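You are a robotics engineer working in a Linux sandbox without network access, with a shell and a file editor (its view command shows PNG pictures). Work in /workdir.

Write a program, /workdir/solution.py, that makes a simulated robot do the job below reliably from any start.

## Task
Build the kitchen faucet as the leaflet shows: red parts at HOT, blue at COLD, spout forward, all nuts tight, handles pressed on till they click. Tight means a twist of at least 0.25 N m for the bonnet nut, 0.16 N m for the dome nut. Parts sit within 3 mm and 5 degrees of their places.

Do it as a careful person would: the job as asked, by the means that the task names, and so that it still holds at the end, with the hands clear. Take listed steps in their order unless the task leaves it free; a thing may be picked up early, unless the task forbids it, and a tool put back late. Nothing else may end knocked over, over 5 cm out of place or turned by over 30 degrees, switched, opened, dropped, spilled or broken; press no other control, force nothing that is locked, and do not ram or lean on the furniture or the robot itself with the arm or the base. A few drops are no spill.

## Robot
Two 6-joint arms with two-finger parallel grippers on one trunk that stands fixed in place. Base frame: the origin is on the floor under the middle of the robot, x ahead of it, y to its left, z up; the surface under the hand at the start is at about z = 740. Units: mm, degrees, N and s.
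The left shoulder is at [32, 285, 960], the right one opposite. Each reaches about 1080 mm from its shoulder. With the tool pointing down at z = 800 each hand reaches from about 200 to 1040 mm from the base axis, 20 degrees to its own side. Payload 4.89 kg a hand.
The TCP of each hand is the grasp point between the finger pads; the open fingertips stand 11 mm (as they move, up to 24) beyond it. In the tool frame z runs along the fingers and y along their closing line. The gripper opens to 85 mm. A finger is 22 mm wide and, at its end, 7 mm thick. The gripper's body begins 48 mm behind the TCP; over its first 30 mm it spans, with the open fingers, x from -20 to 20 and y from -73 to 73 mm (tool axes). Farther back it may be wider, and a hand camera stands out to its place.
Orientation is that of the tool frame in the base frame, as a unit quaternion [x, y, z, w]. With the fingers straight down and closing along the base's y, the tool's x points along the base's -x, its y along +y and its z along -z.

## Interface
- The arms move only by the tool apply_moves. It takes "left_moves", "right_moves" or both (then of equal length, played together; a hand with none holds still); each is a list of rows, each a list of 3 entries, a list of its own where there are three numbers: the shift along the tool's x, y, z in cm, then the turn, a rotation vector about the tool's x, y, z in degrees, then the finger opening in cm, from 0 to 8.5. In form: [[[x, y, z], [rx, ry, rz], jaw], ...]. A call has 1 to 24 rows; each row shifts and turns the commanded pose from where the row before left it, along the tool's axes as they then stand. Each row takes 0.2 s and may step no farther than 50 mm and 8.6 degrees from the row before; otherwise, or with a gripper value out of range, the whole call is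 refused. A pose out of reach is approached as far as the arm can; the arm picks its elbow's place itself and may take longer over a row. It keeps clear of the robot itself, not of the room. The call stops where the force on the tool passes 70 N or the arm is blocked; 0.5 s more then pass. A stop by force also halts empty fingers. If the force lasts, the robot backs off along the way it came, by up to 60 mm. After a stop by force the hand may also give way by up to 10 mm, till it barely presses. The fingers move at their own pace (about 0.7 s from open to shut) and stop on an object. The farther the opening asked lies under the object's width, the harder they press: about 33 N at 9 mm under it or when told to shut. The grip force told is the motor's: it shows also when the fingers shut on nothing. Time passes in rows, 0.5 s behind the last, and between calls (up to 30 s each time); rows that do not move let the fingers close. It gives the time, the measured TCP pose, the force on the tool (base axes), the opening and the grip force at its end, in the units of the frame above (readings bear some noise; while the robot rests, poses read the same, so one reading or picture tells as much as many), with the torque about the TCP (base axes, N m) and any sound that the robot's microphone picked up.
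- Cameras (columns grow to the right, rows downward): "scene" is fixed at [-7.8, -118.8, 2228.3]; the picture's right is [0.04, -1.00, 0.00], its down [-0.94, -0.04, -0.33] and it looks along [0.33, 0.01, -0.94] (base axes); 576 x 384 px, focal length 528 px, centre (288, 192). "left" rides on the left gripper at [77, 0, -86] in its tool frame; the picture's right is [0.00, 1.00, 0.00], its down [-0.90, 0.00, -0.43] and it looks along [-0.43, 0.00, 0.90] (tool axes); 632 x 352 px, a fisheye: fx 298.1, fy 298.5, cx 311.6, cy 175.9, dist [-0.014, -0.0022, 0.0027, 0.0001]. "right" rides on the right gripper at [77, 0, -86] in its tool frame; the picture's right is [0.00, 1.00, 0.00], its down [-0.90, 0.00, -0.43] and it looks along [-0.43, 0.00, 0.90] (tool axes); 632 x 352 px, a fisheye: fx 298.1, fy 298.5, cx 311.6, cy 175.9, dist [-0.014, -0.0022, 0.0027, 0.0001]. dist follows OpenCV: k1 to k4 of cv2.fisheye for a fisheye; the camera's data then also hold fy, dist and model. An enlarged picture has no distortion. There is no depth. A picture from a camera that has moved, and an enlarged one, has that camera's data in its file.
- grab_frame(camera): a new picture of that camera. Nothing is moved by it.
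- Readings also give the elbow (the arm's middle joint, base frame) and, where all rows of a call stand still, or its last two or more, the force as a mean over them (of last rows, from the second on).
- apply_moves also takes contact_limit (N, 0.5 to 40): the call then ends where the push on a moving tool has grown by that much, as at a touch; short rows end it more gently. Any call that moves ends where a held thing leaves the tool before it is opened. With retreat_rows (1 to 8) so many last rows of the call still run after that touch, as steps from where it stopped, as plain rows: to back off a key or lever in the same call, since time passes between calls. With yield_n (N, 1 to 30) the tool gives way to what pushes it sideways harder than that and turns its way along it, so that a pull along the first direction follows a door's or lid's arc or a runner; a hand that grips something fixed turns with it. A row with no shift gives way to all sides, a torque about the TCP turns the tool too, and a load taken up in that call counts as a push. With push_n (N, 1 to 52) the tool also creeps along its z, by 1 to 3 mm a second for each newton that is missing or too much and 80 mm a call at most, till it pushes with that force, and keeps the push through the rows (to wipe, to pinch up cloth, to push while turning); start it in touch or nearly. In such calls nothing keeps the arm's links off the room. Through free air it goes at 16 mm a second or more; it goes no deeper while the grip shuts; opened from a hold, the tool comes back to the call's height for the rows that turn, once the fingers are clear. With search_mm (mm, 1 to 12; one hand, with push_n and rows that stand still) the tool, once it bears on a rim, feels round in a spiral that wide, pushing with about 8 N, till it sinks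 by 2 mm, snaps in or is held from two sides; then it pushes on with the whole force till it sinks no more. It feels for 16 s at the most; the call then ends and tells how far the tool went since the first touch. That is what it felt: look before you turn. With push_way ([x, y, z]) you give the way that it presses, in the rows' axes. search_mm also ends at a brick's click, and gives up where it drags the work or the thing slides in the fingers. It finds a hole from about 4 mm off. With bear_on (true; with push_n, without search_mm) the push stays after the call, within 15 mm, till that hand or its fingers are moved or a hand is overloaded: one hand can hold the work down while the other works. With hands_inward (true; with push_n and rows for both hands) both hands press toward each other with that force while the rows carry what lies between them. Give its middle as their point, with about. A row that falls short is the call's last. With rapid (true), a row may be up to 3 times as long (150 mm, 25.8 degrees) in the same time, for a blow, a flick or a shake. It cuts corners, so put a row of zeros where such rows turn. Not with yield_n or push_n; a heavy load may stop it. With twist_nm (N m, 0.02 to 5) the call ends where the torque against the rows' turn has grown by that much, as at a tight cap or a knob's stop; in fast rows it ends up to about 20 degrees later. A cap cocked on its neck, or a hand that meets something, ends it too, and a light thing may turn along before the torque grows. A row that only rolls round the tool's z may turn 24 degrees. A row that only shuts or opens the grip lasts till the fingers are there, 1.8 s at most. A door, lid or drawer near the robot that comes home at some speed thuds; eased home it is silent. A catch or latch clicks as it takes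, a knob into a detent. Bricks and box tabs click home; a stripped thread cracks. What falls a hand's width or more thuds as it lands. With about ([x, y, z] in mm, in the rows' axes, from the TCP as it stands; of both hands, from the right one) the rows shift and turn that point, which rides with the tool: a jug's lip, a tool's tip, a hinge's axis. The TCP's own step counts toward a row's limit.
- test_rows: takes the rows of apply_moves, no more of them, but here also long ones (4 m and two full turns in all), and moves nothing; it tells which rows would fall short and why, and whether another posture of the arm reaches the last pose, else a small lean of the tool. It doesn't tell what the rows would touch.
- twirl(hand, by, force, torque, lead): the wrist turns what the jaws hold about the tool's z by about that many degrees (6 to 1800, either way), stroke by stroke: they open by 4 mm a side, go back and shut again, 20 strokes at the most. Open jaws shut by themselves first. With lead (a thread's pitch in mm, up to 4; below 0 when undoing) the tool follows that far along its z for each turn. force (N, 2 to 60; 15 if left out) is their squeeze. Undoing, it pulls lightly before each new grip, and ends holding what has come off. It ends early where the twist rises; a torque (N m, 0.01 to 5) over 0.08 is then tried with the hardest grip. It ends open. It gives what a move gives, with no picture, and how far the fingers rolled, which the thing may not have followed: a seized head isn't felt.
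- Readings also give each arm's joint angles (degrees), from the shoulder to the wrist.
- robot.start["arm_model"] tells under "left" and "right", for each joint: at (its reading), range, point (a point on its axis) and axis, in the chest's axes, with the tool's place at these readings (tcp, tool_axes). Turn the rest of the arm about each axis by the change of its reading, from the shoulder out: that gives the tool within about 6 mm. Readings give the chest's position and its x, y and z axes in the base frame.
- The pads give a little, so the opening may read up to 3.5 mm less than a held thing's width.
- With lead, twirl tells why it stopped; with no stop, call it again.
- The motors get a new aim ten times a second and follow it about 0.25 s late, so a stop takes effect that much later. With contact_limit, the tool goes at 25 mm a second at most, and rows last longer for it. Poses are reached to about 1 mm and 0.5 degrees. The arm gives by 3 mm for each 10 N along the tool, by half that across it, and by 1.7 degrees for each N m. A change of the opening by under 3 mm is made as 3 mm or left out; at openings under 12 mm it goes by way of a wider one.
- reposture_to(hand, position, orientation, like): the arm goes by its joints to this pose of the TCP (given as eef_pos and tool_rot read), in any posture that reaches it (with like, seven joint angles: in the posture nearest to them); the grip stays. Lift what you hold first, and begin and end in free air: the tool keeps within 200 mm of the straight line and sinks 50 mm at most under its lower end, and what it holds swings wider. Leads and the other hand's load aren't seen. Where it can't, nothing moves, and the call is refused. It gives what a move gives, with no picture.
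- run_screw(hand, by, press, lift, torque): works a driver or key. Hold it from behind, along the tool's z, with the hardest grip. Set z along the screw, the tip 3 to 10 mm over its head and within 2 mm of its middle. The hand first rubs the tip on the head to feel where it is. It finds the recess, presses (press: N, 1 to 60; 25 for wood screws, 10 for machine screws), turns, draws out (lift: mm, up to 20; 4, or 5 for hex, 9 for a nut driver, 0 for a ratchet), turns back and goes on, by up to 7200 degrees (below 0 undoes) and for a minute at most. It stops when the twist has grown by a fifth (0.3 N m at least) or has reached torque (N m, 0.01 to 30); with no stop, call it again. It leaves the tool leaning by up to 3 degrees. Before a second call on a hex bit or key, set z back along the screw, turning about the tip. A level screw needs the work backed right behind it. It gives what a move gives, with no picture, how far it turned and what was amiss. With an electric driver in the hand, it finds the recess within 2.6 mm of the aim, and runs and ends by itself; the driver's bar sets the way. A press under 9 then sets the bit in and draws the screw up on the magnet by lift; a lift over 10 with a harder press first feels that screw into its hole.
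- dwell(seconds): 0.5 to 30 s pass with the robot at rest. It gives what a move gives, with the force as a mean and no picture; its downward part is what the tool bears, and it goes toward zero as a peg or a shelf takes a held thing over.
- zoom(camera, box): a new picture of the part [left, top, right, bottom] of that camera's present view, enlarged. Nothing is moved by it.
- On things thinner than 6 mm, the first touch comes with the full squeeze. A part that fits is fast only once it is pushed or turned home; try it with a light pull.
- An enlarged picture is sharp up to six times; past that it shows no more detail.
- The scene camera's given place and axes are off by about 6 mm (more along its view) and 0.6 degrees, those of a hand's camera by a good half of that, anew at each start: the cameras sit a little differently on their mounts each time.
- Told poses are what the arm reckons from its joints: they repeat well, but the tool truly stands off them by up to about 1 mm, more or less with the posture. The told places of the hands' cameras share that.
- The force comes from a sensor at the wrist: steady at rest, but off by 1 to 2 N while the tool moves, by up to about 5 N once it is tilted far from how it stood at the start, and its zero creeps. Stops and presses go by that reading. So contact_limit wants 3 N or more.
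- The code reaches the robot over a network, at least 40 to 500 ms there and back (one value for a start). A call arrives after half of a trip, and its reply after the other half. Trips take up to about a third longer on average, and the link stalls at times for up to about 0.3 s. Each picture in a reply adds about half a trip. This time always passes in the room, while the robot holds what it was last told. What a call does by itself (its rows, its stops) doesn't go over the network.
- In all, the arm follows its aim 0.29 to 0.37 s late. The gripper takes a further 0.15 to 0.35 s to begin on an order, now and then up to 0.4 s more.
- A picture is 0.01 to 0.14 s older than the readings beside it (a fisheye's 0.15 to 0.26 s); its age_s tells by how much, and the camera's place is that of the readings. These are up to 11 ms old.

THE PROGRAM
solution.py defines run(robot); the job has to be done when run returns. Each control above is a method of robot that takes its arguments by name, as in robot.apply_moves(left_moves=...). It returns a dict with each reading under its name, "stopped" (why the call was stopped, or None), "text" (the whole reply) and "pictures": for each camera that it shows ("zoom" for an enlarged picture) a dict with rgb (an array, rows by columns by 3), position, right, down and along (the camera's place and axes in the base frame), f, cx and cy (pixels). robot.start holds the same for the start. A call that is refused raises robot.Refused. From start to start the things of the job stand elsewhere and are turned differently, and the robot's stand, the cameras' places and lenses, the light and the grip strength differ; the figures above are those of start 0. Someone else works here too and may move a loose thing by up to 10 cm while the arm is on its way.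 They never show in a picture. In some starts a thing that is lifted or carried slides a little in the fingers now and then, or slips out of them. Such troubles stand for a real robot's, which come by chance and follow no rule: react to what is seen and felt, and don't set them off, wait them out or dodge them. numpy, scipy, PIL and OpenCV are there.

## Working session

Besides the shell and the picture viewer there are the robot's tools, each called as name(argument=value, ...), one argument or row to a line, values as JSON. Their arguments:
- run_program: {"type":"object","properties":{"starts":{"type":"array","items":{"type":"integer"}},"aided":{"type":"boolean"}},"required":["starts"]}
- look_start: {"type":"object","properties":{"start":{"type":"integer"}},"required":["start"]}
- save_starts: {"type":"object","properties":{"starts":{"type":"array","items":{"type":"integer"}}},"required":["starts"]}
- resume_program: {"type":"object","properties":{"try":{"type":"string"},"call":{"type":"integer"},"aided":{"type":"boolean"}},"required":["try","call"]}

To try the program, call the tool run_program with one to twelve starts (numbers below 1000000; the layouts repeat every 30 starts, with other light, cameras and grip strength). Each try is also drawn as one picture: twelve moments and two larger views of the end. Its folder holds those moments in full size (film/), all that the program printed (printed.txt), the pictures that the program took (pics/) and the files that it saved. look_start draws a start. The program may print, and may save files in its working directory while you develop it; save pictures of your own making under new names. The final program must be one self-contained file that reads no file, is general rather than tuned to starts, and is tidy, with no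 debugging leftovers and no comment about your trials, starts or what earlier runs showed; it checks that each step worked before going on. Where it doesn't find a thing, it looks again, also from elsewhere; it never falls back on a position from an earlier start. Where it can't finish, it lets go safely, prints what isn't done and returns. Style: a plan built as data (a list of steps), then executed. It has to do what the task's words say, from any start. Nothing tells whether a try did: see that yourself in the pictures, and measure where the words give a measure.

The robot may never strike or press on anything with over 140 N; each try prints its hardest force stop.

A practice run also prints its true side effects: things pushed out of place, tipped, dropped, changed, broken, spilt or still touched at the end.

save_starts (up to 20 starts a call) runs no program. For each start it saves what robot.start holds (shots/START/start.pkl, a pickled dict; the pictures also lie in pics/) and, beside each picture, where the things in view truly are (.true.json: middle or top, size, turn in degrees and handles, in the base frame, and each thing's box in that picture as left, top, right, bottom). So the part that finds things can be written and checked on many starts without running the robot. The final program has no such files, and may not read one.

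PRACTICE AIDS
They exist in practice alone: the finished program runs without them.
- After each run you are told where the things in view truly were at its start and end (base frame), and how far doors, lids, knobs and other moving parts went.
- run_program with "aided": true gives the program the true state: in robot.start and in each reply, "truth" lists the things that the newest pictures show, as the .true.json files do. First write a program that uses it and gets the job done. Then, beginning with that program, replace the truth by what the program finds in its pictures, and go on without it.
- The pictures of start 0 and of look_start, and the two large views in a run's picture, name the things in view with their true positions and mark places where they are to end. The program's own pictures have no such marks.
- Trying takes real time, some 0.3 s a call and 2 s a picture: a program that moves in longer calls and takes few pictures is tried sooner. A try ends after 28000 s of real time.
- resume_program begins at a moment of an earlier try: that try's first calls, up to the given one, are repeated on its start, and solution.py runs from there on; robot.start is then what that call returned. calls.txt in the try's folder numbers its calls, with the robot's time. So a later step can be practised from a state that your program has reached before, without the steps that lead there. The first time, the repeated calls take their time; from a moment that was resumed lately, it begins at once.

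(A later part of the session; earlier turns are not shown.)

```bash
cd /workdir; cat dev/src/50_job.py dev/src/60_plan.py
```

```text
# ---------------------------------------------------------------- the job

STATIONS = np.array([(380, 430), (580, 430), (780, 430), (780, 140), (580, 140), (380, 140)], float)
NUDGES = 0.7 * np.array([(0, 0, 0), (0, 0, 0), (1, 0, 0), (-1, 0, 0), (0, 1, 0), (0, -1, 0),
                         (1.4, 1.4, 0), (-1.4, -1.4, 0), (1.4, -1.4, 0), (-1.4, 1.4, 0)])


class Job:
    """The actions that the plan's steps name; each raises Setback unless it has seen that it worked."""

    def __init__(self, robot):
        self.robot = robot
        self.hands = [Hand(robot, "left"), Hand(robot, "right")]
        self.room = Room()
        self.pilot = Pilot(self.room, self.hands)
        self.surveys, self.overview, self.hints = 0, [], []
        self.able, self.barred = self.hands, set()
        self.retrying = False

    # ---- looking

    def survey(self):
        """Looks over the whole table from above, each time from somewhat elsewhere."""
        shift = 35.0 * np.sin(self.surveys * np.array([2.4, 4.0]))
        self.surveys += 1
        self.overview = []
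        for hand in self.hands:
            for station in (STATIONS + shift) * [1, hand.side]:
                if self.pilot.approach([Option(0, hand, Pose(at(station, PARKING[2]), tool()), (85.0,))]):
                    self.overview.append((hand, hand.look(at(station - [20, 0], TABLE), 330)))
        self.read_overview()

    def read_overview(self):
        for hand, view in self.overview:
            view.mount_at(hand.mount)
        chart = Chart([view for _, view in self.overview])
        self.room.read_furniture(chart)
        self.room.read_parts(chart)

    def calibrate(self, index):
        """Finds how a hand's camera sits on its mount, from the letters on the body seen from many sides."""
        hand, body = self.hands[index], self.room.furniture["body"]
        places = {"HOT": body.apply([-51, 99, 0]), "COLD": body.apply([-51, -99, 0])}
        near, far = ("HOT", "COLD") if hand.side > 0 else ("COLD", "HOT")
        middle, aside = (places[near] + places[far]) / 2, [0, 45 * hand.side, 0]
        sightings = []
        for place, z, yaw, words in ((middle + aside, 1000, -90, places), (middle - aside, 1000, 90, places),
                                     (places[far], 870, 90, [far]), (places[far], 850, 0, [far]),
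                                     (places[near], 880, -90, [near]), (places[near], 850, 0, [near]),
                                     (places[near], 880, 90, [near])):
            inward = unit(at(hand.base - place, 0))
            if self.pilot.approach([Option(shift / 10, hand, Pose(at(place + shift * inward, z), tool(yaw * hand.side)),
                                           (85.0,)) for shift in (0, 25, 50)]):
                for word in words:
                    view = hand.look(places[word], 48)
                    pixels = letters(view, word, places[word], heading(body.axes[:, 0]))
                    if pixels is not None:
                        sightings.append((view, word, pixels))
        hand.mount = solve_mount(sightings)

    def look(self, hand, point, radius):
        view = hand.look(point, radius)
        view.screens = self.room.fixtures_near(point)
        return view

    def close_views(self, point, radius):
        """Two pictures that show a radius round a point, taken well apart."""
        height = max(165.0, 2.6 * radius, FLIGHT_LEVEL - CAMERA_PLACE[2] - point[2])
        views = []
        while len(views) < 2:
            options = []
            for hand, spin, way, lift in itertools.product(self.hands, range(-180, 180, 30), (1, -1), (0, 40, 90)):
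                axes = tool(yaw_of(hand.axes) + spin)
                eye = point + axes @ np.array([0.25, 0.25 * way, -1.0]) * (height + lift)
                if all(gap(eye, view.place) > 0.4 * height for view in views):
                    options.append(Option(lift / 30, hand, Pose(eye - axes @ CAMERA_PLACE, axes), (85.0,)))
            views.append(self.look(self.reach(options, "a place to look from").hand, point, radius))
        return views

    def inspect(self, part, guess, reach=12.0):
        """A loose part's pose within reach of a guess, and the pictures that show it."""
        shape = part.shape
        views = self.close_views(guess.apply(shape.middle), shape.size + reach + 8)
        pose = fit_pose(part, guess, views)
        if part is not SWING_SPOUT:
            pose.match *= self.room.bears(shape, pose)
            if pose.match < 0.85:
                others = search_poses(part, guess.apply(shape.middle), views, self.room.footing(), reach)
                pose = best_of([pose] + [other for other in others
                                         if other.match > pose.match + 0.04 and self.room.bears(shape, other)])
        return pose, views

    def candidates(self, part, near):
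        """Things that may be a loose part of a kind, the likeliest first; in between it is looked for anew."""
        def known(kinds):
            return sorted((thing for thing in self.room.loose + self.hints if thing.part in kinds), key=lambda thing: (
                thing.part is not part, thing in self.hints, self.room.clear_of("body", thing.middle, 0),
                gap(thing.middle, near)))

        yield from known([part])[:1]
        self.survey()
        yield from known([part, None])
        for seat in self.room.seats if part is not SWING_SPOUT else ():
            pose, _ = self.inspect(part, self.room.on_seat(seat, DECK), 72.0)
            if pose.match > 0.4:
                yield Thing(part, pose)
        self.survey()
        yield from known([part, None, *TURNED_PARTS])

    def locate(self, part, near):
        """A loose part of a kind, seen closely."""
        for thing in self.candidates(part, near):
            pose, views = self.inspect(part, thing.pose)
            if pose.sure and not self.room.is_fixture(Thing(part, pose)):
                return self.note(Thing(part, pose), thing), views
        raise Setback(f"no {part.name} is found")

    def note(self, thing, instead=None):
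        """Enters a thing that was seen closely, in the place of what was thought to be there."""
        def stays(other):
            same = 12 if other.part not in (None, thing.part) else thing.shape.radius + 6
            return other is not instead and gap(other.middle, thing.pose.apply(thing.shape.skeleton)).min() > same

        self.hints = [hint for hint in self.hints if stays(hint)]
        self.room.loose = [other for other in self.room.loose if stays(other)] + [thing]
        return thing

    def sits(self, fitting, level):
        """Whether a part sits on its seat at a level; one that is seen there in another way is noted as loose."""
        part, core, goal = fitting.part, fitting.part.shape.core, self.room.on_seat(fitting.seat, level)
        views = self.close_views(goal.apply(core.middle), core.size + 20)
        if part is SEAT_WASHER:
            if holds_washer(fit_fixture(self.room.peak_of(fitting.seat), views), views):
                return True
        else:
            for freedom in (SHIFT, FREE):
                pose = judged(part, seek(core, goal, views, 5, 2, freedom), views)
                if pose.sure and np.all(np.abs(pose.place - goal.place) < [4.5, 4.5, 2.4]) and pose.tilt < 6:
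                    return True
        if fitting not in self.room.mounted:
            pose, _ = self.inspect(part, goal, 30.0)
            if pose.match > (0.75 if part in (SLIP_RING, DOME_NUT) else 0.55) and not self.room.is_fixture(Thing(part, pose)):
                self.note(Thing(part, pose))
        return False

    def watch(self, hand):
        """Looks at how the load sits in the fingers, and gives its pose."""
        part, shape, guess = hand.load, hand.load.shape, hand.load_pose
        views = [self.look(hand, guess.apply(shape.core.middle), shape.radius + 20)]
        if part is SWING_SPOUT:
            pose = seek(shape.core, guess, views, 6, 6, FREE, (2, 1.2, 0.8, 0.5, 0.35))
            other = best_of(refine(shape.core, guess, views, FREE)
                            for guess in rocked(pose, UP * shape.height, (0, -4, 4, -9, 9), (0, -4, 4, -9, 9)))
            pose = other if other.match > pose.match + 0.03 else pose
        else:
            pose = refine(shape, guess, views)
            if pose.match < 0.6 or gap(pose.place, guess.place) > 0.8:
                rise, freedom = (0, LEVEL) if part is SEAT_WASHER else (6, FREE)
                slid = seek(shape, guess, views, 6, rise, freedom, (2, 1.2, 0.8, 0.5, 0.35))
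                pose = slid if slid.match > pose.match + 0.08 else pose
        if pose.match < 0.42:
            raise Setback(f"the {part.name} has slid in the fingers")
        hand.held = hand.pose.relative(pose)
        return pose

    # ---- handling

    def reach(self, options, what, aside=None):
        option = self.pilot.approach(options, aside)
        if not option:
            raise Setback(f"no hand gets to {what}")
        return option

    def straddle(self, thing, views, options):
        """Brings a hand's fingers down on a thing after a last look; gives the hand."""
        part, shape = thing.part, thing.shape
        option = self.reach(options, f"the {part.name}", thing)
        hand, grip = option.hand, thing.pose.relative(option.pose)
        self.pilot.tried.append(option)
        view = self.look(hand, thing.pose.apply(shape.core.middle), min(shape.size + 15, 75))
        last = seek(shape, thing.pose, [view], 3 + shape.blur)
        if last.match < 0.45 or gap(last.place, thing.pose.place) > 2.5 + shape.blur:
            raise Setback(f"the {part.name} is no longer where it was seen")
        thing.pose = refine(shape, thing.pose, views + [view], SHIFT if thing.pose.tilt < 1 else FREE)
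        goal = thing.pose.carrying(grip).place
        for _ in range(3):
            hand.feel(goal - hand.aim.place, 6.0)
            if np.linalg.norm(goal - hand.place) < 1:
                break
        if np.linalg.norm(goal - hand.place) > 2:
            raise Setback(f"the fingers are stopped short of the {part.name}")
        return hand

    def grasp(self, part, seat, near):
        """Takes up a loose part, if it can be done in the grip and by a hand that suit its seat."""
        thing, views = self.locate(part, near)
        self.able = [hand for hand in self.hands if (hand, part, seat) not in self.barred and any(
            hand.strain(option.pose.place, option.pose.axes) < 20
            for option in self.seatings(hand, part, straight_grip(part), self.room.on_seat(seat, DECK + 20)))]
        self.able = self.able or self.hands
        width, options = part.wall[0], []
        for cost, grip in grips(part):
            if thing.pose.axes[2] @ grip.axis < -0.63:
                pose, straight = thing.pose.carrying(grip), is_straight(part, grip)
                options += [Option(cost + (14 - spare) / 4 + (0 if straight and hand in self.able else 8), hand, pose,
                                   (width + spare, width), 40 * pose.axis) for hand in self.hands for spare in (14, 7)]
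        hand = self.straddle(thing, views, options)
        hand.set_jaw(0.0 if part is SWING_SPOUT else width - (4.0 if part is SEAT_WASHER else 5.5))
        if not (hand.gripping and -3.5 < hand.opening - width < 2):
            hand.set_jaw(width + 7)
            raise Setback(f"the fingers do not hold the {part.name}")
        self.room.loose.remove(thing)
        view = self.look(hand, thing.pose.apply(part.shape.core.middle), part.shape.radius + 20)
        hand.load, hand.held = part, hand.pose.relative(seek(part.shape.core, thing.pose, [view], 2.5))
        return hand

    @staticmethod
    def seatings(hand, part, grip, goal, rise=0.0):
        """The options for a hand to bring a part that it holds in a grip to a goal on a seat."""
        spins = range(-24, 25, 6) if part is SWING_SPOUT else range(0, 360, 15)
        return [Option(abs(spin) / 4 if part is SWING_SPOUT else 0, hand,
                       Pose(goal.place, turn(UP * spin) @ goal.axes).carrying(grip), (part.wall[0] + 9,), -UP * rise)
                for spin in spins]

    def let_go(self, hand):
        width, hand.load = hand.load.wall[0], None
        hand.set_jaw(width + 9)
        hand.shift(-RETREAT * hand.pose.axis)

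    def set_down(self, hand):
        """Stands the load on a free spot, as upright as the grip allows, for a hand that can mount it."""
        part, shape, grip = hand.load, hand.load.shape, hand.held.inverse
        spots, clearance = self.room.free_spots(hand.place)
        options = []
        for (cost, stance), yaw in itertools.product(stances(part, hand.held), range(0, 360, 20)):
            axes = turn(UP * yaw) @ stance
            resting = lying(shape, axes @ hand.held.axes, np.zeros(3))
            room = clearance.under(spots[:, None] + resting.apply(shape.skeleton)).min(1) - shape.radius
            again = resting.carrying(straight_grip(part)) if part is SWING_SPOUT else Pose(30 * UP, DOWNWARD)
            costs = (cost + 6 * ramp(room, 70, 30) + 99 * (room < 25) + gap(spots, hand.place) / 300
                     + np.min([other.strain(spots + again.place, again.axes) for other in self.able], 0))
            whole = costs + hand.strain(spots + resting.apply(grip.place) - RETREAT * axes[:, 2], axes)
            options += [Option(costs[k], hand, Pose(spots[k] + resting.apply(grip.place), axes),
                               (part.wall[0] + 9,), -25 * UP) for k in np.argsort(whole)[:20] if costs[k] < 60]
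        option = self.reach(options, f"a free spot for the {part.name}")
        hand.feel(option.runup - UP * (1 + 2 * shape.blur))
        pose = hand.load_pose
        if angle_between(pose.axis, UP) < 40 and part is not SWING_SPOUT:
            pose = Pose(at(pose.apply(shape.middle), TABLE))
        self.note(Thing(part, pose))
        self.let_go(hand)

    def bring(self, fitting, entry):
        """Gives a hand that holds a part upright over its seat; it is set down and gripped anew if need be."""
        part, goal = fitting.part, self.room.on_seat(fitting.seat, fitting.release + 3)
        for _ in range(4):
            hand = self.grasp(part, fitting.seat, goal.apply([120, 0, 0]))
            if hand in self.able and is_straight(part, hand.held.inverse):
                if self.pilot.approach(self.seatings(hand, part, hand.held.inverse, goal, entry + 25 - goal.place[2])):
                    return hand
                self.barred.add((hand, part, fitting.seat))
            self.set_down(hand)
        raise Setback(f"the {part.name} is not gripped straight")

    def sight_seat(self, hand, fitting):
        """Looks past the load at its seat, and notes just where that is."""
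        peak = self.room.peak_of(fitting.seat)
        shifts = [[0, 58, 0], [0, -58, 0]] + [[-37, 0, 0]] * (fitting.part is not SWING_SPOUT)
        self.reach([Option(abs(shift[1]) / 10, hand, Pose(hand.pose.apply(shift), hand.axes), (fitting.part.wall[0],))
                    for shift in shifts], "a view of the seat")
        view = self.look(hand, at(peak.middle, peak.top - 8), 34)
        view.screens.append(Thing(hand.load, hand.load_pose))
        pose = fit_fixture(peak, [view])
        if not pose.sure:
            raise Setback(f"the {fitting.seat} seat is not seen where it was")
        self.room.seats[fitting.seat] = pose.place

    def align(self, hand, place):
        """Holds the load upright with its foot at a place."""
        for count in range(4):
            pose = self.watch(hand) if count else hand.load_pose
            goal = Pose(place, swing(pose.axis, UP) @ pose.axes).carrying(hand.held.inverse)
            hand.follow([Pose(at(goal.place, max(goal.place[2], hand.place[2] - 12)), goal.axes), goal], 12.0)
            if count and gap(pose.place, place) < 1.0 and pose.tilt < 2:
                return

    def lower(self, hand, level):
        """Lets the load down till its foot is at a level or is stuck; tells whether it got there."""
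        while True:
            before = hand.load_pose.place[2]
            hand.feel(UP * (level - before))
            now = self.watch(hand).place[2]
            if now < level + 2.5 or now > before - 1.5:
                return now < level + 2.5

    # ---- the steps

    def mount(self, fitting):
        """Puts a part onto its seat."""
        part = fitting.part
        level = fitting.home if part in (SEAT_WASHER, SLIP_RING) else fitting.release
        if not (self.retrying and self.sits(fitting, level)):
            entry = self.room.peak_of(fitting.seat).top
            hand = self.bring(fitting, entry)
            self.sight_seat(hand, fitting)
            for nudge in NUDGES:
                self.align(hand, at(self.room.seats[fitting.seat], entry + 3) + nudge)
                if self.lower(hand, fitting.release):
                    break
                entry = min(entry, hand.load_pose.place[2])
                hand.shift(3 * UP)
            else:
                raise Setback(f"the {part.name} does not go onto its seat")
            self.note(Thing(part, hand.load_pose))
            self.let_go(hand)
            if not self.sits(fitting, level):
                raise Setback(f"the {part.name} does not sit right")
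        self.room.mounted.append(fitting)
        self.room.loose = [thing for thing in self.room.loose if thing.part is not part
                           or self.room.missing(part) and gap(thing.middle, self.room.seats[fitting.seat]) > 20]

    def work_on(self, fitting, grip, opening):
        """Brings a hand into a grip on a mounted part, turned in any way about its axis."""
        part = fitting.part
        guess = self.room.on_seat(fitting.seat, (fitting.release + fitting.home) / 2)
        views = self.close_views(guess.apply(part.shape.middle), part.shape.size + 20)
        thing = Thing(part, fit_pose(part, guess, views))
        if not thing.pose.sure:
            raise Setback(f"the {part.name} is not seen on its seat")
        thing.pose = Pose(thing.pose.place, match=thing.pose.match)
        return self.straddle(thing, views, [
            Option(0, hand, Pose(thing.pose.place, turn(UP * spin)).carrying(grip), (opening,), -30 * UP)
            for hand in self.hands for spin in range(0, 360, 15)])

    def tighten(self, fitting, torque):
        """Runs a nut down till the twist has risen to a torque."""
        part = fitting.part
        hand = self.work_on(fitting, straight_grip(part), part.wall[0] + 12)
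        for _ in range(3):
            reply = hand.read(self.robot.twirl(hand=hand.name, by=1800, force=20, torque=torque, lead=1.5))
            if tight := "torque asked" in (reply["stopped"] or ""):
                break
        hand.jaw = hand.opening
        hand.shift(RETREAT * UP)
        if not (tight and self.sits(fitting, fitting.home)):
            raise Setback(f"the {part.name} is not tight")

    def press(self, fitting):
        """Presses a handle down with shut fingers till it clicks."""
        clicks = sum(hand.clicks for hand in self.hands)
        hand = self.work_on(fitting, gripping_at(UP * (HANDLE.height + 1), tool(), 0.0), 0.0)
        hand.feel(-6 * UP)
        for force in (22, 32, 42, 52):
            hand.play(hand.still(6), push_n=force)
            if clicked := sum(each.clicks for each in self.hands) > clicks:
                break
        hand.shift(RETREAT * UP)
        if not ((clicked or self.retrying) and self.sits(fitting, fitting.home)):
            raise Setback(f"the {fitting.part.name} has not clicked")

    def clear_way(self, spout):
        """Moves the parts aside that the spout would cover."""
        for _ in range(4):
            line = self.room.on_seat(spout.seat, spout.home).apply(SPOUT.skeleton)
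            covered = [thing for thing in self.room.loose
                       if thing.part in (SLIP_RING, DOME_NUT) and gap(thing.middle, line).min() < 60]
            if not covered:
                return
            self.set_down(self.grasp(covered[0].part, spout.seat, covered[0].middle))

    def aim(self, spout):
        """Swings the spout forward by closing the fingers on it."""
        for tolerance in (1.0, 1.0, 1.2, 1.4, 1.6, 1.8, 2.0, 2.5):
            goal = self.room.on_seat(spout.seat, spout.home)
            pose = fit_swing(goal, self.close_views(goal.apply(SPOUT.middle), SPOUT.size + 20))
            if pose.match < 0.33:
                raise Setback("the spout is not seen on its post")
            error = heading(goal.local(pose.apply(tube_point(140))))
            if abs(error) < tolerance:
                return
            step = np.clip(error, -12, 12)
            goal.axes = turn(UP * (error - step)) @ goal.axes
            opening = float(round(32 + 4 * abs(step)))
            options = [Option(0, hand, goal.carrying(gripping_at(tube_point(100), tool(spin), 17.0, depth=16.0)),
                              (opening,), -50 * UP) for hand in self.hands for spin in (0, 180)]
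            option = self.reach(options, "the spout")
            if option.hand.feel(option.runup, 6.0):
                raise Setback("the fingers are stopped short of the spout")
            option.hand.set_jaw(16.0)
            option.hand.set_jaw(30.0)
            option.hand.shift(55 * UP)
        raise Setback("the spout does not stay forward")

    def free_hands(self):
        """Puts down what the hands hold, or notes where they lost it, and parks them."""
        for hand in self.hands:
            for _ in range(2):
                with contextlib.suppress(Setback):
                    hand.set_jaw(hand.jaw)
                    if hand.load:
                        self.set_down(hand)
            if hand.load:
                self.hints.append(Thing(hand.load, self.room.standing_at(hand.load_pose.place)))
                if hand.gripping:
                    hand.feel(UP * (TABLE - hand.load_pose.place[2]))
                self.let_go(hand)
            elif hand.place[2] < FLIGHT_LEVEL:
                hand.shift(-RETREAT * hand.pose.axis)
        for hand in sorted(self.hands, key=lambda hand: hand.place[2]):
            self.pilot.park(hand)


# ---------------------------------------------------------------- the plan

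BONNET_TORQUE, DOME_TORQUE = 0.38, 0.26
ATTEMPTS = 6

VALVES = ("HOT", "COLD")
WASHERS = [Fitting(SEAT_WASHER, seat, 812.3, 794.0) for seat in VALVES]
CARTRIDGES = [Fitting(part, seat, 800.0, 800.0) for part, seat in zip((HOT_CARTRIDGE, COLD_CARTRIDGE), VALVES)]
BONNETS = [Fitting(BONNET_NUT, seat, 810.0, 804.7) for seat in VALVES]
COVERS = [Fitting(VALVE_COVER, seat, 790.0, 790.0) for seat in VALVES]
HANDLES = [Fitting(part, seat, 833.4, 832.0) for part, seat in zip((HOT_HANDLE, COLD_HANDLE), VALVES)]
LOWER_RING = Fitting(SLIP_RING, "POST", 791.0, 790.0)
SPOUT_ON_POST = Fitting(SWING_SPOUT, "POST", 794.0, 794.0)
UPPER_RING = Fitting(SLIP_RING, "POST", 825.5, 824.4)
DOME_ON_POST = Fitting(DOME_NUT, "POST", 833.3, 828.5)


def named(fitting):
    return f"the {fitting.part.name} at {fitting.seat}"


def mounting(fitting):
    return f"mount {named(fitting)}", Job.mount, fitting


PLAN = [
    ("look over the table", Job.survey),
    ("calibrate the left camera", Job.calibrate, 0),
    ("calibrate the right camera", Job.calibrate, 1),
    ("chart the table", Job.read_overview),
    *map(mounting, WASHERS + CARTRIDGES),
    *[step for nut in BONNETS for step in (mounting(nut), (f"tighten {named(nut)}", Job.tighten, nut, BONNET_TORQUE))],
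    *map(mounting, COVERS),
    *[step for handle in HANDLES for step in (mounting(handle), (f"press {named(handle)}", Job.press, handle))],
    mounting(LOWER_RING),
    ("clear the way for the spout", Job.clear_way, SPOUT_ON_POST),
    *map(mounting, (SPOUT_ON_POST, UPPER_RING, DOME_ON_POST)),
    (f"tighten {named(DOME_ON_POST)}", Job.tighten, DOME_ON_POST, DOME_TORQUE),
    ("aim the spout forward", Job.aim, SPOUT_ON_POST),
    ("try that the dome nut has stayed tight", Job.tighten, DOME_ON_POST, DOME_TORQUE),
    ("see that the spout has stayed forward", Job.aim, SPOUT_ON_POST),
]


def carry_out(job, title, action, *arguments):
    """Tries a step; after a setback it frees the hands, looks over the table and tries again."""
    for count in range(ATTEMPTS):
        job.retrying = count > 0
        try:
            if job.retrying:
                job.free_hands()
                job.survey()
            action(job, *arguments)
            return True
        except (Setback, job.robot.Refused) as setback:
            print(f"{title}: {setback}")
    return False


def run(robot):
    job = Job(robot)
    left_over = list(itertools.dropwhile(lambda step: carry_out(job, *step), PLAN))
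    with contextlib.suppress(Setback, robot.Refused):
        job.free_hands()
    print("Not done: " + "; ".join(step[0] for step in left_over) if left_over else "The faucet is built.")
```

```bash
cd /workdir; cat dev/src/28_chart.py dev/src/35_room.py
```

```text
# ---------------------------------------------------------------- the chart of the table

GREEN, GREY, WOOD, BRASS, RED, BLUE, BLACK, SEEN, WHITE = range(9)


def chroma(rgb):
    """Redness, blueness and lightness on a logarithmic scale."""
    red, green, blue = np.moveaxis(np.log(rgb + np.float32(6)), -1, 0)
    return np.stack([red - green, blue - green, green], -1)


def tints(rgb):
    """For each paint, which pixels of a close view may show it."""
    red, blue, light = np.moveaxis(chroma(rgb), -1, 0)
    grey = (red < 0.4) & (np.abs(blue) < 0.35)
    return {BRASS: (blue < -0.3) & (red < 0.7), RED: red > 0.35, BLUE: blue > 0.22, GREY: grey,
            BLACK: grey & (light < 4.3), WHITE: grey & (light > 4.6) & (red > -0.17)}


def colour_classes(view):
    """How far each pixel belongs to each colour, in 255ths, judged against the green table round it."""
    seen = unhidden(view)
    values = chroma(cv2.GaussianBlur(view.rgb, (0, 0), 0.6))
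    table = np.median(values[(values[..., 0] < -0.07) & (values[..., 2] > 3.8) & (seen > 0)], axis=0)
    values = values - table
    red, blue, light = np.moveaxis(values, -1, 0)
    for _ in range(2):
        bare = (seen * (red + blue < 0.08) * (np.abs(red - blue) < 0.25) * (light > -1.0)).astype(np.float32)
        nearby = cv2.stackBlur(np.dstack([bare[..., None] * values, bare]), (121, 121))
        red, blue, light = np.moveaxis(values - nearby[..., :3] / (nearby[..., 3:] + 0.02), -1, 0)
    plain = ramp(red - blue, 0.5, 0.36) * ramp(blue, 0.35, 0.25)
    classes = [
        ramp(red + blue, 0.11, 0.06) * plain,
        ramp(red + blue, 0.06, 0.11) * plain * ramp(light, -1.0, -0.7),
        ramp(red - blue, 0.36, 0.5) * ramp(red, 0.9, 0.7) * ramp(blue, -0.7, -0.5),
        ramp(blue, -0.5, -0.8) * ramp(red, 1.1, 0.8),
        ramp(red, 0.65, 0.9),
        ramp(blue, 0.25, 0.45),
        ramp(red + blue, 0.02, 0.1) * plain * ramp(light, -0.55, -0.9),
        np.ones_like(light)]
    return np.stack([(255 * share).astype(np.uint8) * seen for share in classes], -1)


def unhidden(view):
    """A mask of the pixels that the gripper leaves free."""
    mask = np.ones(view.rgb.shape[:2], np.uint8)
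    for low, high in finger_boxes(view.opening):
        corners = np.array(list(itertools.product(*zip(np.maximum(low - 3, [-99, -99, -70]), high + 3))))
        pixels = view.project(view.tool_place + corners @ view.tool_axes.T)
        cv2.fillConvexPoly(mask, cv2.convexHull(np.clip(pixels, -9000, 9000).astype(np.int32)), 0)
    return mask


def band(inner, outer):
    return lambda x, y: (np.hypot(x, y) >= inner) & (np.hypot(x, y) <= outer)


def patch(middle_x, middle_y, half_x, half_y):
    return lambda x, y: (np.abs(x - middle_x) <= half_x) & (np.abs(y - middle_y) <= half_y)


def frame(half_x, half_y, width):
    outer, inner = patch(0, 0, half_x + width, half_y + width), patch(0, 0, half_x, half_y)
    return lambda x, y: outer(x, y) & ~inner(x, y)


class Chart:
    """The colours of several views, laid onto level planes and fused."""

    def __init__(self, views):
        self.views = views
        self.classes = [colour_classes(view) for view in views]

    def colours(self, points):
        """Colour classes at points (rows, columns, 3); views from straight above count most."""
        total = np.zeros(points.shape[:2] + (SEEN + 1,), np.float32)
        for view, classes in zip(self.views, self.classes):
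            pixels = view.project(points).astype(np.float32)
            weight = np.exp(-np.linalg.norm((points - view.place)[..., :2], axis=-1) / 45).astype(np.float32)
            for first in (0, 4):
                total[..., first:first + 4] += weight[..., None] * cv2.remap(
                    classes[..., first:first + 4], pixels[..., 0], pixels[..., 1], cv2.INTER_LINEAR)
        return total / np.maximum(total[..., SEEN:], 2e-3)

    def search(self, pattern, z, yaws, extent, allowed):
        """The pose of a flat pattern at the height z, first roughly anywhere and then finely."""
        middle, half, step, spin = at([600, 0], z), (500, 720), 6.0, 6.0
        for _ in range(2):
            grid = level_grid(middle, *half, step, z)
            colours = self.colours(grid)
            barred, best = ~allowed(grid), None
            for yaw in np.arange(yaws[0], yaws[1] + 0.1, spin):
                scores = correlate(colours, pattern, step, extent, yaw) - barred
                if best is None or scores.max() > best.match:
                    best = Pose(grid.reshape(-1, 3)[scores.argmax()], turn(UP * yaw), float(scores.max()))
            yaw = heading(best.axes[:, 0])
            middle, half, step, spin, yaws = best.place, (extent + 14,) * 2, 2.0, 1.0, (yaw - 5, yaw + 5)
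        return best


def correlate(colours, pattern, step, extent, yaw=0.0):
    """Scores a pattern, a list of (region, {colour: weight}), at every point of a grid."""
    half = step * np.ceil(extent / step)
    x, y, _ = np.moveaxis(level_grid([0, 0], half, half, step, 0.0, -yaw), -1, 0)
    kernels = {}
    for region, weights in pattern:
        inside = region(x, y).astype(np.float32)
        for colour, weight in weights.items():
            kernels[colour] = kernels.get(colour, 0) + inside * (weight / max(float(inside.sum()), 1.0))
    return sum(cv2.filter2D(colours[..., colour], -1, kernel, borderType=cv2.BORDER_CONSTANT)
               for colour, kernel in kernels.items())


# ---------------------------------------------------------------- what stands where

@dataclass(frozen=True, eq=False)
class Part:
    """A kind of part.

    wall: width, lowest and highest level of the wall that is gripped.
    bite: the fingertips' level in a straight grip.
    pattern: its colours from above, at the given level.
    paint: for each of its colours, circles (radius, height) that bear it.
    """
    name: str
    shape: Shape
    count: int
    wall: tuple
    bite: float
    level: float
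    pattern: list
    paint: dict
    reversible: bool = False


def coloured_parts(word, colour):
    return (Part(word + " handle", HANDLE, 1, (45.0, 6, 22), 8.0, 26,
                 [(band(0, 10), {colour: 1.0}), (band(15, 21), {GREY: 0.2, GREEN: -0.5, BRASS: -1.5})],
                 {colour: [(4, 26), (9, 26), (22.5, 14)], GREY: [(15, 26), (9, 0), (17, 6)]}),
            Part(word + " cartridge", CARTRIDGE, 1, (14.0, 17, 31), 20.0, 26,
                 [(band(0, 7), {colour: 1.1}), (band(0, 14), {BRASS: 0.6, GREY: -0.6}), (band(19, 24), {BRASS: -1.0})],
                 {colour: [(5, 0), (10, 7), (7, 21), (7, 28)], BRASS: [(13.5, 15.5), (11, 17), (4, 38), (1.5, 45)]}))


HOT_HANDLE, HOT_CARTRIDGE = coloured_parts("hot", RED)
COLD_HANDLE, COLD_CARTRIDGE = coloured_parts("cold", BLUE)
BONNET_NUT = Part("bonnet nut", BONNET, 2, (39.0, 0, 14), 4.0, 16,
                  [(band(10, 18), {BRASS: 1.0}), (band(0, 6), {RED: -0.5, BLUE: -0.5}), (band(24, 28), {BRASS: -1.0})],
                  {BRASS: [(11, 15), (16, 15), (19.5, 7), (15.5, 7), (12, 12)]})
VALVE_COVER = Part("valve cover", COVER, 2, (49.4, 0, 31), 15.0, 34,
                   [(band(10, 17), {GREY: 0.4, BLACK: 0.3}), (band(19, 24), {GREY: 0.5, BLACK: 0.4}),
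                    (band(0, 6), {BLACK: 0.2}), (band(33, 39), {GREEN: 0.8, WOOD: 0.8}), (band(0, 9), {SEEN: -0.8})],
                   {GREY: [(11, 35.5), (17, 35.5), (24.7, 16), (15, 33)]})
DOME_NUT = Part("dome nut", DOME, 1, (36.0, 0, 16), 4.0, 16,
                [(band(0, 8), {GREY: 0.5, BLACK: 0.3}), (band(9, 16), {GREY: 0.5, BLACK: 0.3}),
                 (band(21, 27), {GREY: -1.0})],
                {GREY: [(4, 22.7), (11, 21.4), (18, 8), (15, 0)]})
SLIP_RING = Part("slip ring", RING, 2, (36.0, 0, 4), -0.3, 6,
                 [(band(12.5, 17), {GREY: 1.0}), (band(0, 8), {GREY: -0.7}), (band(21, 26), {GREY: -0.7})],
                 {WHITE: [(13.5, 4), (16.5, 4), (13.5, 0), (16.5, 0), (18, 2)]}, True)
SEAT_WASHER = Part("seat washer", WASHER, 2, (19.4, 0, 6), 1.6, 6,
                   [(band(0, 8), {BLACK: 1.1, GREY: 0.6}), (band(13, 18), {BLACK: -1.0, GREY: -1.0})],
                   {BLACK: [(5.5, 5.9), (8, 5.9), (5.5, 0), (8, 0), (9.7, 3)]}, True)
SWING_SPOUT = Part("swing spout", SPOUT, 1, (17.9, 0, 0), 0.0, 45,
                   [(patch(0, 0, 80, 10), {GREY: 1.3}), (patch(0, 28, 80, 6), {GREY: -1.3}),
                    (patch(0, -28, 80, 6), {GREY: -1.3})],
                   {GREY: [(15, 0), (15, 30), (19, 15)]})
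TURNED_PARTS = (HOT_HANDLE, COLD_HANDLE, BONNET_NUT, HOT_CARTRIDGE, COLD_CARTRIDGE, SLIP_RING, VALVE_COVER, DOME_NUT,
                SEAT_WASHER)

BODY_PATTERN = [(patch(0, 0, 73, 158), {GREEN: -1.0, WOOD: -1.0}), (frame(60, 145, 13), {GREY: 0.5}),
                (frame(77, 162, 12), {GREEN: 0.5}), (patch(-51, 99, 8, 26), {RED: 0.5}),
                (patch(-51, -99, 8, 26), {BLUE: 0.5})]
BOARD_PATTERN = [(frame(26, 122, 8), {WOOD: 0.5}), (patch(0, 0, 34, 130), {WOOD: 0.5, GREEN: -1.0}),
                 (frame(34, 130, 8), {WOOD: -0.8})]
REST_PATTERN = [(frame(100, 22, 8), {WOOD: 0.5}), (patch(0, 0, 108, 30), {WOOD: 0.5, GREEN: -1.0}),
                (frame(108, 30, 8), {WOOD: -0.8})]
LEAFLET_PATTERN = [(patch(12, 0, 12, 210), {GREY: 0.5, GREEN: -0.5}), (patch(-8, 0, 8, 210), {GREEN: 0.3, GREY: -0.3}),
                   (patch(12, 220, 12, 10), {GREEN: 0.2}), (patch(12, -220, 12, 10), {GREEN: 0.2})]

SEATS = {"HOT": 100.0, "POST": 0.0, "COLD": -100.0}
DECK = TABLE + 50.0
BLOCKS = {"body": [(0, 0, 75, 160, 36), (0, 0, 30, 130, 50)],
          "board": [(0, 0, 34, 130, 6), (0, 0, 9.5, 130, 15)],
          "rest": [(0, 0, 108, 30, 12), (-87.5, 0, 15, 16, 46), (77.5, 0, 10.5, 10.5, 35)],
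          "leaflet": [(97, 0, 97 - 12 * k, 210, 33 * (k + 1)) for k in range(8)]}


@dataclass(eq=False)
class Thing:
    """Something loose where it was seen; part is None where it is not known which."""
    part: Part
    pose: Pose
    shape: Shape = None

    def __post_init__(self):
        self.shape = self.shape or self.part.shape

    @property
    def middle(self):
        return self.pose.apply(self.shape.middle)

    @property
    def top(self):
        return self.pose.place[2] + self.shape.height


@dataclass(frozen=True)
class Fitting:
    """A part on its seat, with the levels of its foot when it is let go and when it is home."""
    part: Part
    seat: str
    release: float
    home: float


def disc(radius):
    return cv2.getStructuringElement(cv2.MORPH_ELLIPSE, (2 * radius + 1, 2 * radius + 1))


class Terrain:
    """A height map of the table top with a grain of 1 mm."""
    CORNER = np.array([0.0, -900.0])

    def __init__(self, heights=TABLE):
        self.heights = np.array(np.broadcast_to(heights, (1300, 1800)), np.float32)

    def cells(self, points):
        cells = np.clip(points[..., :2] - self.CORNER + 0.5, 0, np.array(self.heights.shape) - 1).astype(int)
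        return cells[..., 0], cells[..., 1]

    def under(self, points):
        return self.heights[self.cells(np.asarray(points, float))]

    def add(self, points):
        np.maximum.at(self.heights, self.cells(points), points[..., 2].astype(np.float32))

    def widened(self, margin):
        return Terrain(cv2.dilate(self.heights, disc(margin) if margin < 10 else np.ones((2 * margin + 1,) * 2)))


class Room:
    """The furniture, the loose things and the fittings that are mounted."""

    def __init__(self):
        self.furniture, self.seats, self.loose, self.mounted = {}, {}, [], []
        self.ground, self.inset = Terrain(TABLE + 280), Terrain()

    def on_seat(self, name, level):
        """The pose of something on a seat, with its x forward."""
        return Pose(at(self.seats[name], level), turn(UP * (heading(self.seats["HOT"] - self.seats["COLD"]) + 90)))

    def fixtures(self):
        bare = [Thing(None, self.on_seat(name, DECK), POST if name == "POST" else VALVE) for name in self.seats]
        return bare + [Thing(fitting.part, self.on_seat(fitting.seat, fitting.home)) for fitting in self.mounted]

    def terrain(self, aside=None):
        terrain = Terrain(self.ground.heights)
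        for thing in self.fixtures() + self.loose:
            if thing is not aside:
                terrain.add(thing.pose.apply(thing.shape.surface(0.7)))
        return terrain

    def footing(self):
        """The terrain that a loose part may have come to rest on."""
        terrain = Terrain(self.ground.heights)
        for thing in self.fixtures():
            terrain.add(thing.pose.apply(thing.shape.core.surface(0.7)))
        return terrain

    def bears(self, shape, pose):
        """Whether a shape could rest in a pose: on the furniture or a fixture, and not sunk into it."""
        def sunk(points):
            return sum(thing.shape.core.contains(thing.pose.local(points)).mean() for thing in self.fixtures())

        points = pose.apply(shape.surface(2.0))
        heights = points[:, 2] - self.ground.under(points)
        floor = TABLE if self.clear_of("body", pose.place, -shape.size) else BLOCK_TOP
        return (heights.min() < 3 or sunk(points - 3 * UP) > 0) and sunk(points) < 0.12 and points[:, 2].min() > floor - 4

    def fixtures_near(self, place):
        return [thing for thing in self.fixtures() if gap(thing.pose.place, place) < 60]

    def is_fixture(self, thing):
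        return any(other.part is thing.part and np.linalg.norm(other.middle - thing.middle) < 6 for other in self.fixtures())

    def peak_of(self, seat):
        """The thing that stands highest on a seat."""
        return max(self.fixtures_near(self.seats[seat]), key=lambda thing: thing.top)

    def free_spots(self, near):
        """Bare places on the table, and a map of the distance from all that stands on it or is to."""
        terrain = self.terrain()
        terrain.add(self.on_seat("POST", DECK).apply(SPOUT.surface(3.0)))
        bare = (terrain.heights < TABLE + 1) & (self.inset.heights > 0)
        clearance = Terrain(cv2.distanceTransform(bare.astype(np.uint8), cv2.DIST_L2, 5))
        spots = level_grid(near, 600, 700, 20.0, TABLE).reshape(-1, 3)
        return spots[clearance.under(spots) > 35], clearance

    def clear_of(self, name, points, margin):
        if name not in self.furniture:
            return np.ones(points.shape[:-1], bool)
        x, y, _ = np.moveaxis(self.furniture[name].local(points), -1, 0)
        middle_x, middle_y, half_x, half_y, _ = BLOCKS[name][0]
        return ~patch(middle_x, middle_y, half_x + margin, half_y + margin)(x, y)

    def read_furniture(self, chart):
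        def find(name, pattern, z, yaws, extent, allowed):
            pose = chart.search(pattern, z, yaws, extent, allowed)
            if pose.match > 0.45:
                self.furniture[name] = pose
            elif name == "body":
                raise Setback("the faucet body is not seen")

        find("body", BODY_PATTERN, BLOCK_TOP, (-60, 60), 196, lambda grid: grid[..., 0] > 250)
        self.seats = {name: self.furniture["body"].apply([0.0, y, 0.0]) for name, y in SEATS.items()}
        find("board", BOARD_PATTERN, TABLE + 7, (-90, 84), 146, lambda grid: self.clear_of("body", grid, 20))
        find("rest", REST_PATTERN, TABLE + 12, (-90, 84), 124, lambda grid: self.clear_of("board", grid, 20))
        find("leaflet", LEAFLET_PATTERN, TABLE, (-48, 48), 232, lambda grid: grid[..., 0] > self.seats["POST"][0])
        self.ground = Terrain()
        for name, pose in self.furniture.items():
            for x, y, half_x, half_y, height in BLOCKS[name]:
                self.ground.add(level_grid(pose.apply([x, y, 0]), half_x, half_y, 0.7, TABLE + height,
                                           heading(pose.axes[:, 0])))
        self.inset = self.table_inset(chart)

    def table_inset(self, chart):
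        """A map of the distance from the table's edges and from the bulky things that are no part of the job."""
        def span(shares, start):
            runs, _ = ndimage.label(ndimage.median_filter(shares, 31) > 0.6)
            return runs == runs[start // 4]

        grid, post = level_grid([649, 0], 648, 898, 4.0, TABLE), self.seats["POST"]
        colours = chart.colours(grid)
        bare = (colours[..., GREEN] > 0.5) | (cv2.dilate(self.ground.under(grid), disc(4)) > TABLE)
        row, column = self.ground.cells(post)
        usable = self.clear_of("leaflet", grid, 0) & (grid[..., 0] < post[0] + 330) & (np.abs(grid[..., 1]) < 720)
        rows = span(bare[:, np.abs(grid[0, :, 1] - post[1]) < 480].mean(1), row) & usable.any(1)
        table = rows[:, None] & span(bare[rows].sum(0) / (colours[rows, :, SEEN].sum(0) + 1), column)
        odd = (cv2.blur(colours[..., GREEN] + colours[..., WOOD], (5, 5)) < 0.5) & self.clear_of("body", grid, 16)
        table &= usable & ~ndimage.binary_opening(table & odd | ~usable, disc(8))
        return Terrain(cv2.resize(4.0 * ndimage.distance_transform_edt(table), self.ground.heights.shape[::-1]))

    def missing(self, part):
        return part.count - sum(fitting.part is part for fitting in self.mounted)

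    def read_parts(self, chart):
        """Finds the parts that are still loose, and whatever else lies about."""
        grid = level_grid([600, 0], 480, 700, 2.0, TABLE)
        free = self.inset.under(grid) > 8
        grid[..., 2] = np.minimum(cv2.medianBlur(self.ground.under(grid), 5), DECK)
        grid[..., 2][~self.clear_of("board", grid, 4)] = TABLE + 12
        self.loose = []

        def strike(thing, margin=7.0):
            for point in thing.pose.apply(thing.shape.skeleton):
                free[gap(grid, point) < thing.shape.radius + margin] = False

        def note(thing):
            self.loose.append(thing)
            strike(thing)

        for fixture in self.fixtures():
            strike(fixture, 17.0)
        if self.missing(SWING_SPOUT) and (pose := self.find_spout(chart)).match > 0.4:
            note(Thing(SWING_SPOUT, pose))
        layers = {level: chart.colours(grid + UP * level) for level in {part.level for part in TURNED_PARTS}}
        for part in TURNED_PARTS:
            scores = correlate(layers[part.level], part.pattern, 2.0, 40)
            for _ in range(self.missing(part)):
                best = np.unravel_index(np.argmax(scores * free), scores.shape)
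                if scores[best] * free[best] > 0.45:
                    note(Thing(part, self.standing_at(grid[best], float(scores[best]))))
        for thing in self.loose:
            strike(thing, 12.0)
        colours = layers[6]
        coloured = colours[..., [BRASS, RED, BLUE]].sum(-1) + colours[..., BLACK] * (grid[..., 2] < DECK)
        odd = np.where(self.clear_of("body", grid, 16), colours[..., SEEN] - colours[..., GREEN] - colours[..., WOOD],
                       coloured * ~self.clear_of("body", grid, -4))
        blobs, count = ndimage.label(ndimage.binary_opening((odd > 0.7) & free, np.ones((3, 3))))
        for blob in (grid[blobs == k + 1] for k in range(count)):
            if 35 < len(blob) < 1000 and self.inset.under(blob).max() > 24:
                note(Thing(None, self.standing_at(blob.mean(0)), WASHER if len(blob) < 120 else BONNET))

    def standing_at(self, place, match=0.0):
        return Pose(at(place, np.percentile(self.ground.under(level_grid(place, 8, 8, 2.0, TABLE)), 70)), match=match)

    def find_spout(self, chart):
        """The spout's pose, sought along the likeliest bars of metal."""
        def allowed(points):
            fresh = np.all([gap(points, bar.place) > 90 for bar in bars], 0)
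            return fresh & self.clear_of("body", points, 8) & (self.inset.under(points) > 25)

        bars, poses = [], [Pose(np.zeros(3))]
        while len(bars) < 3 and best_of(poses).match < 0.62:
            bar = chart.search(SWING_SPOUT.pattern, TABLE + 40, (-90, 84), 90, allowed)
            poses += [pose for pose in spouts_along(bar, chart) if allowed(middle := pose.apply(SPOUT.middle))
                      and np.linalg.norm(middle - bar.place) < 70]
            bars.append(bar)
        return best_of(poses)


def spouts_along(bar, chart):
    """Poses of the spout, upright or on its side, that lay its middle line on metal in the views near a bar."""
    near = sorted(zip(chart.views, chart.classes), key=lambda pair: gap(pair[0].place, bar.place))[:5]
    metals = [classes[..., [GREY, BLACK, SEEN]] @ np.float32([1, 0.5, -0.5]) / 255 + 0.5 for _, classes in near]
    points = np.vstack([SPOUT.skeleton[1:], circle_points([(15.5, 4), (15.5, 26)], 8)])

    def fit(pose, sigma):
        blurred = [cv2.GaussianBlur(metal, (0, 0), sigma) for metal in metals]

        def moved(twist):
            return pose.moved(twist * [1, 1, 1, 0.02, 0.01, 0.01])

        def misfit(twist):
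            placed = moved(twist).apply(points)
            return np.concatenate([1 - ndimage.map_coordinates(image, view.project(placed).T[::-1], order=1, cval=0.5)
                                   for (view, _), image in zip(near, blurred)])

        result = least_squares(misfit, np.zeros(6), max_nfev=30)
        return Pose(moved(result.x).place, moved(result.x).axes, 1 - float(result.fun.mean()))

    for yaw, roll in itertools.product((0, 180), (-80, 0, 80)):
        axes = bar.axes @ turn(UP * yaw) @ turn([roll, 0, 0]) @ turn([0, 12, 0])
        start = Pose(at(bar.place, TABLE + (35 if roll == 0 else 20)) - axes @ [75, 0, 36], axes)
        yield functools.reduce(fit, (7.0, 3.5, 1.5), start)
```

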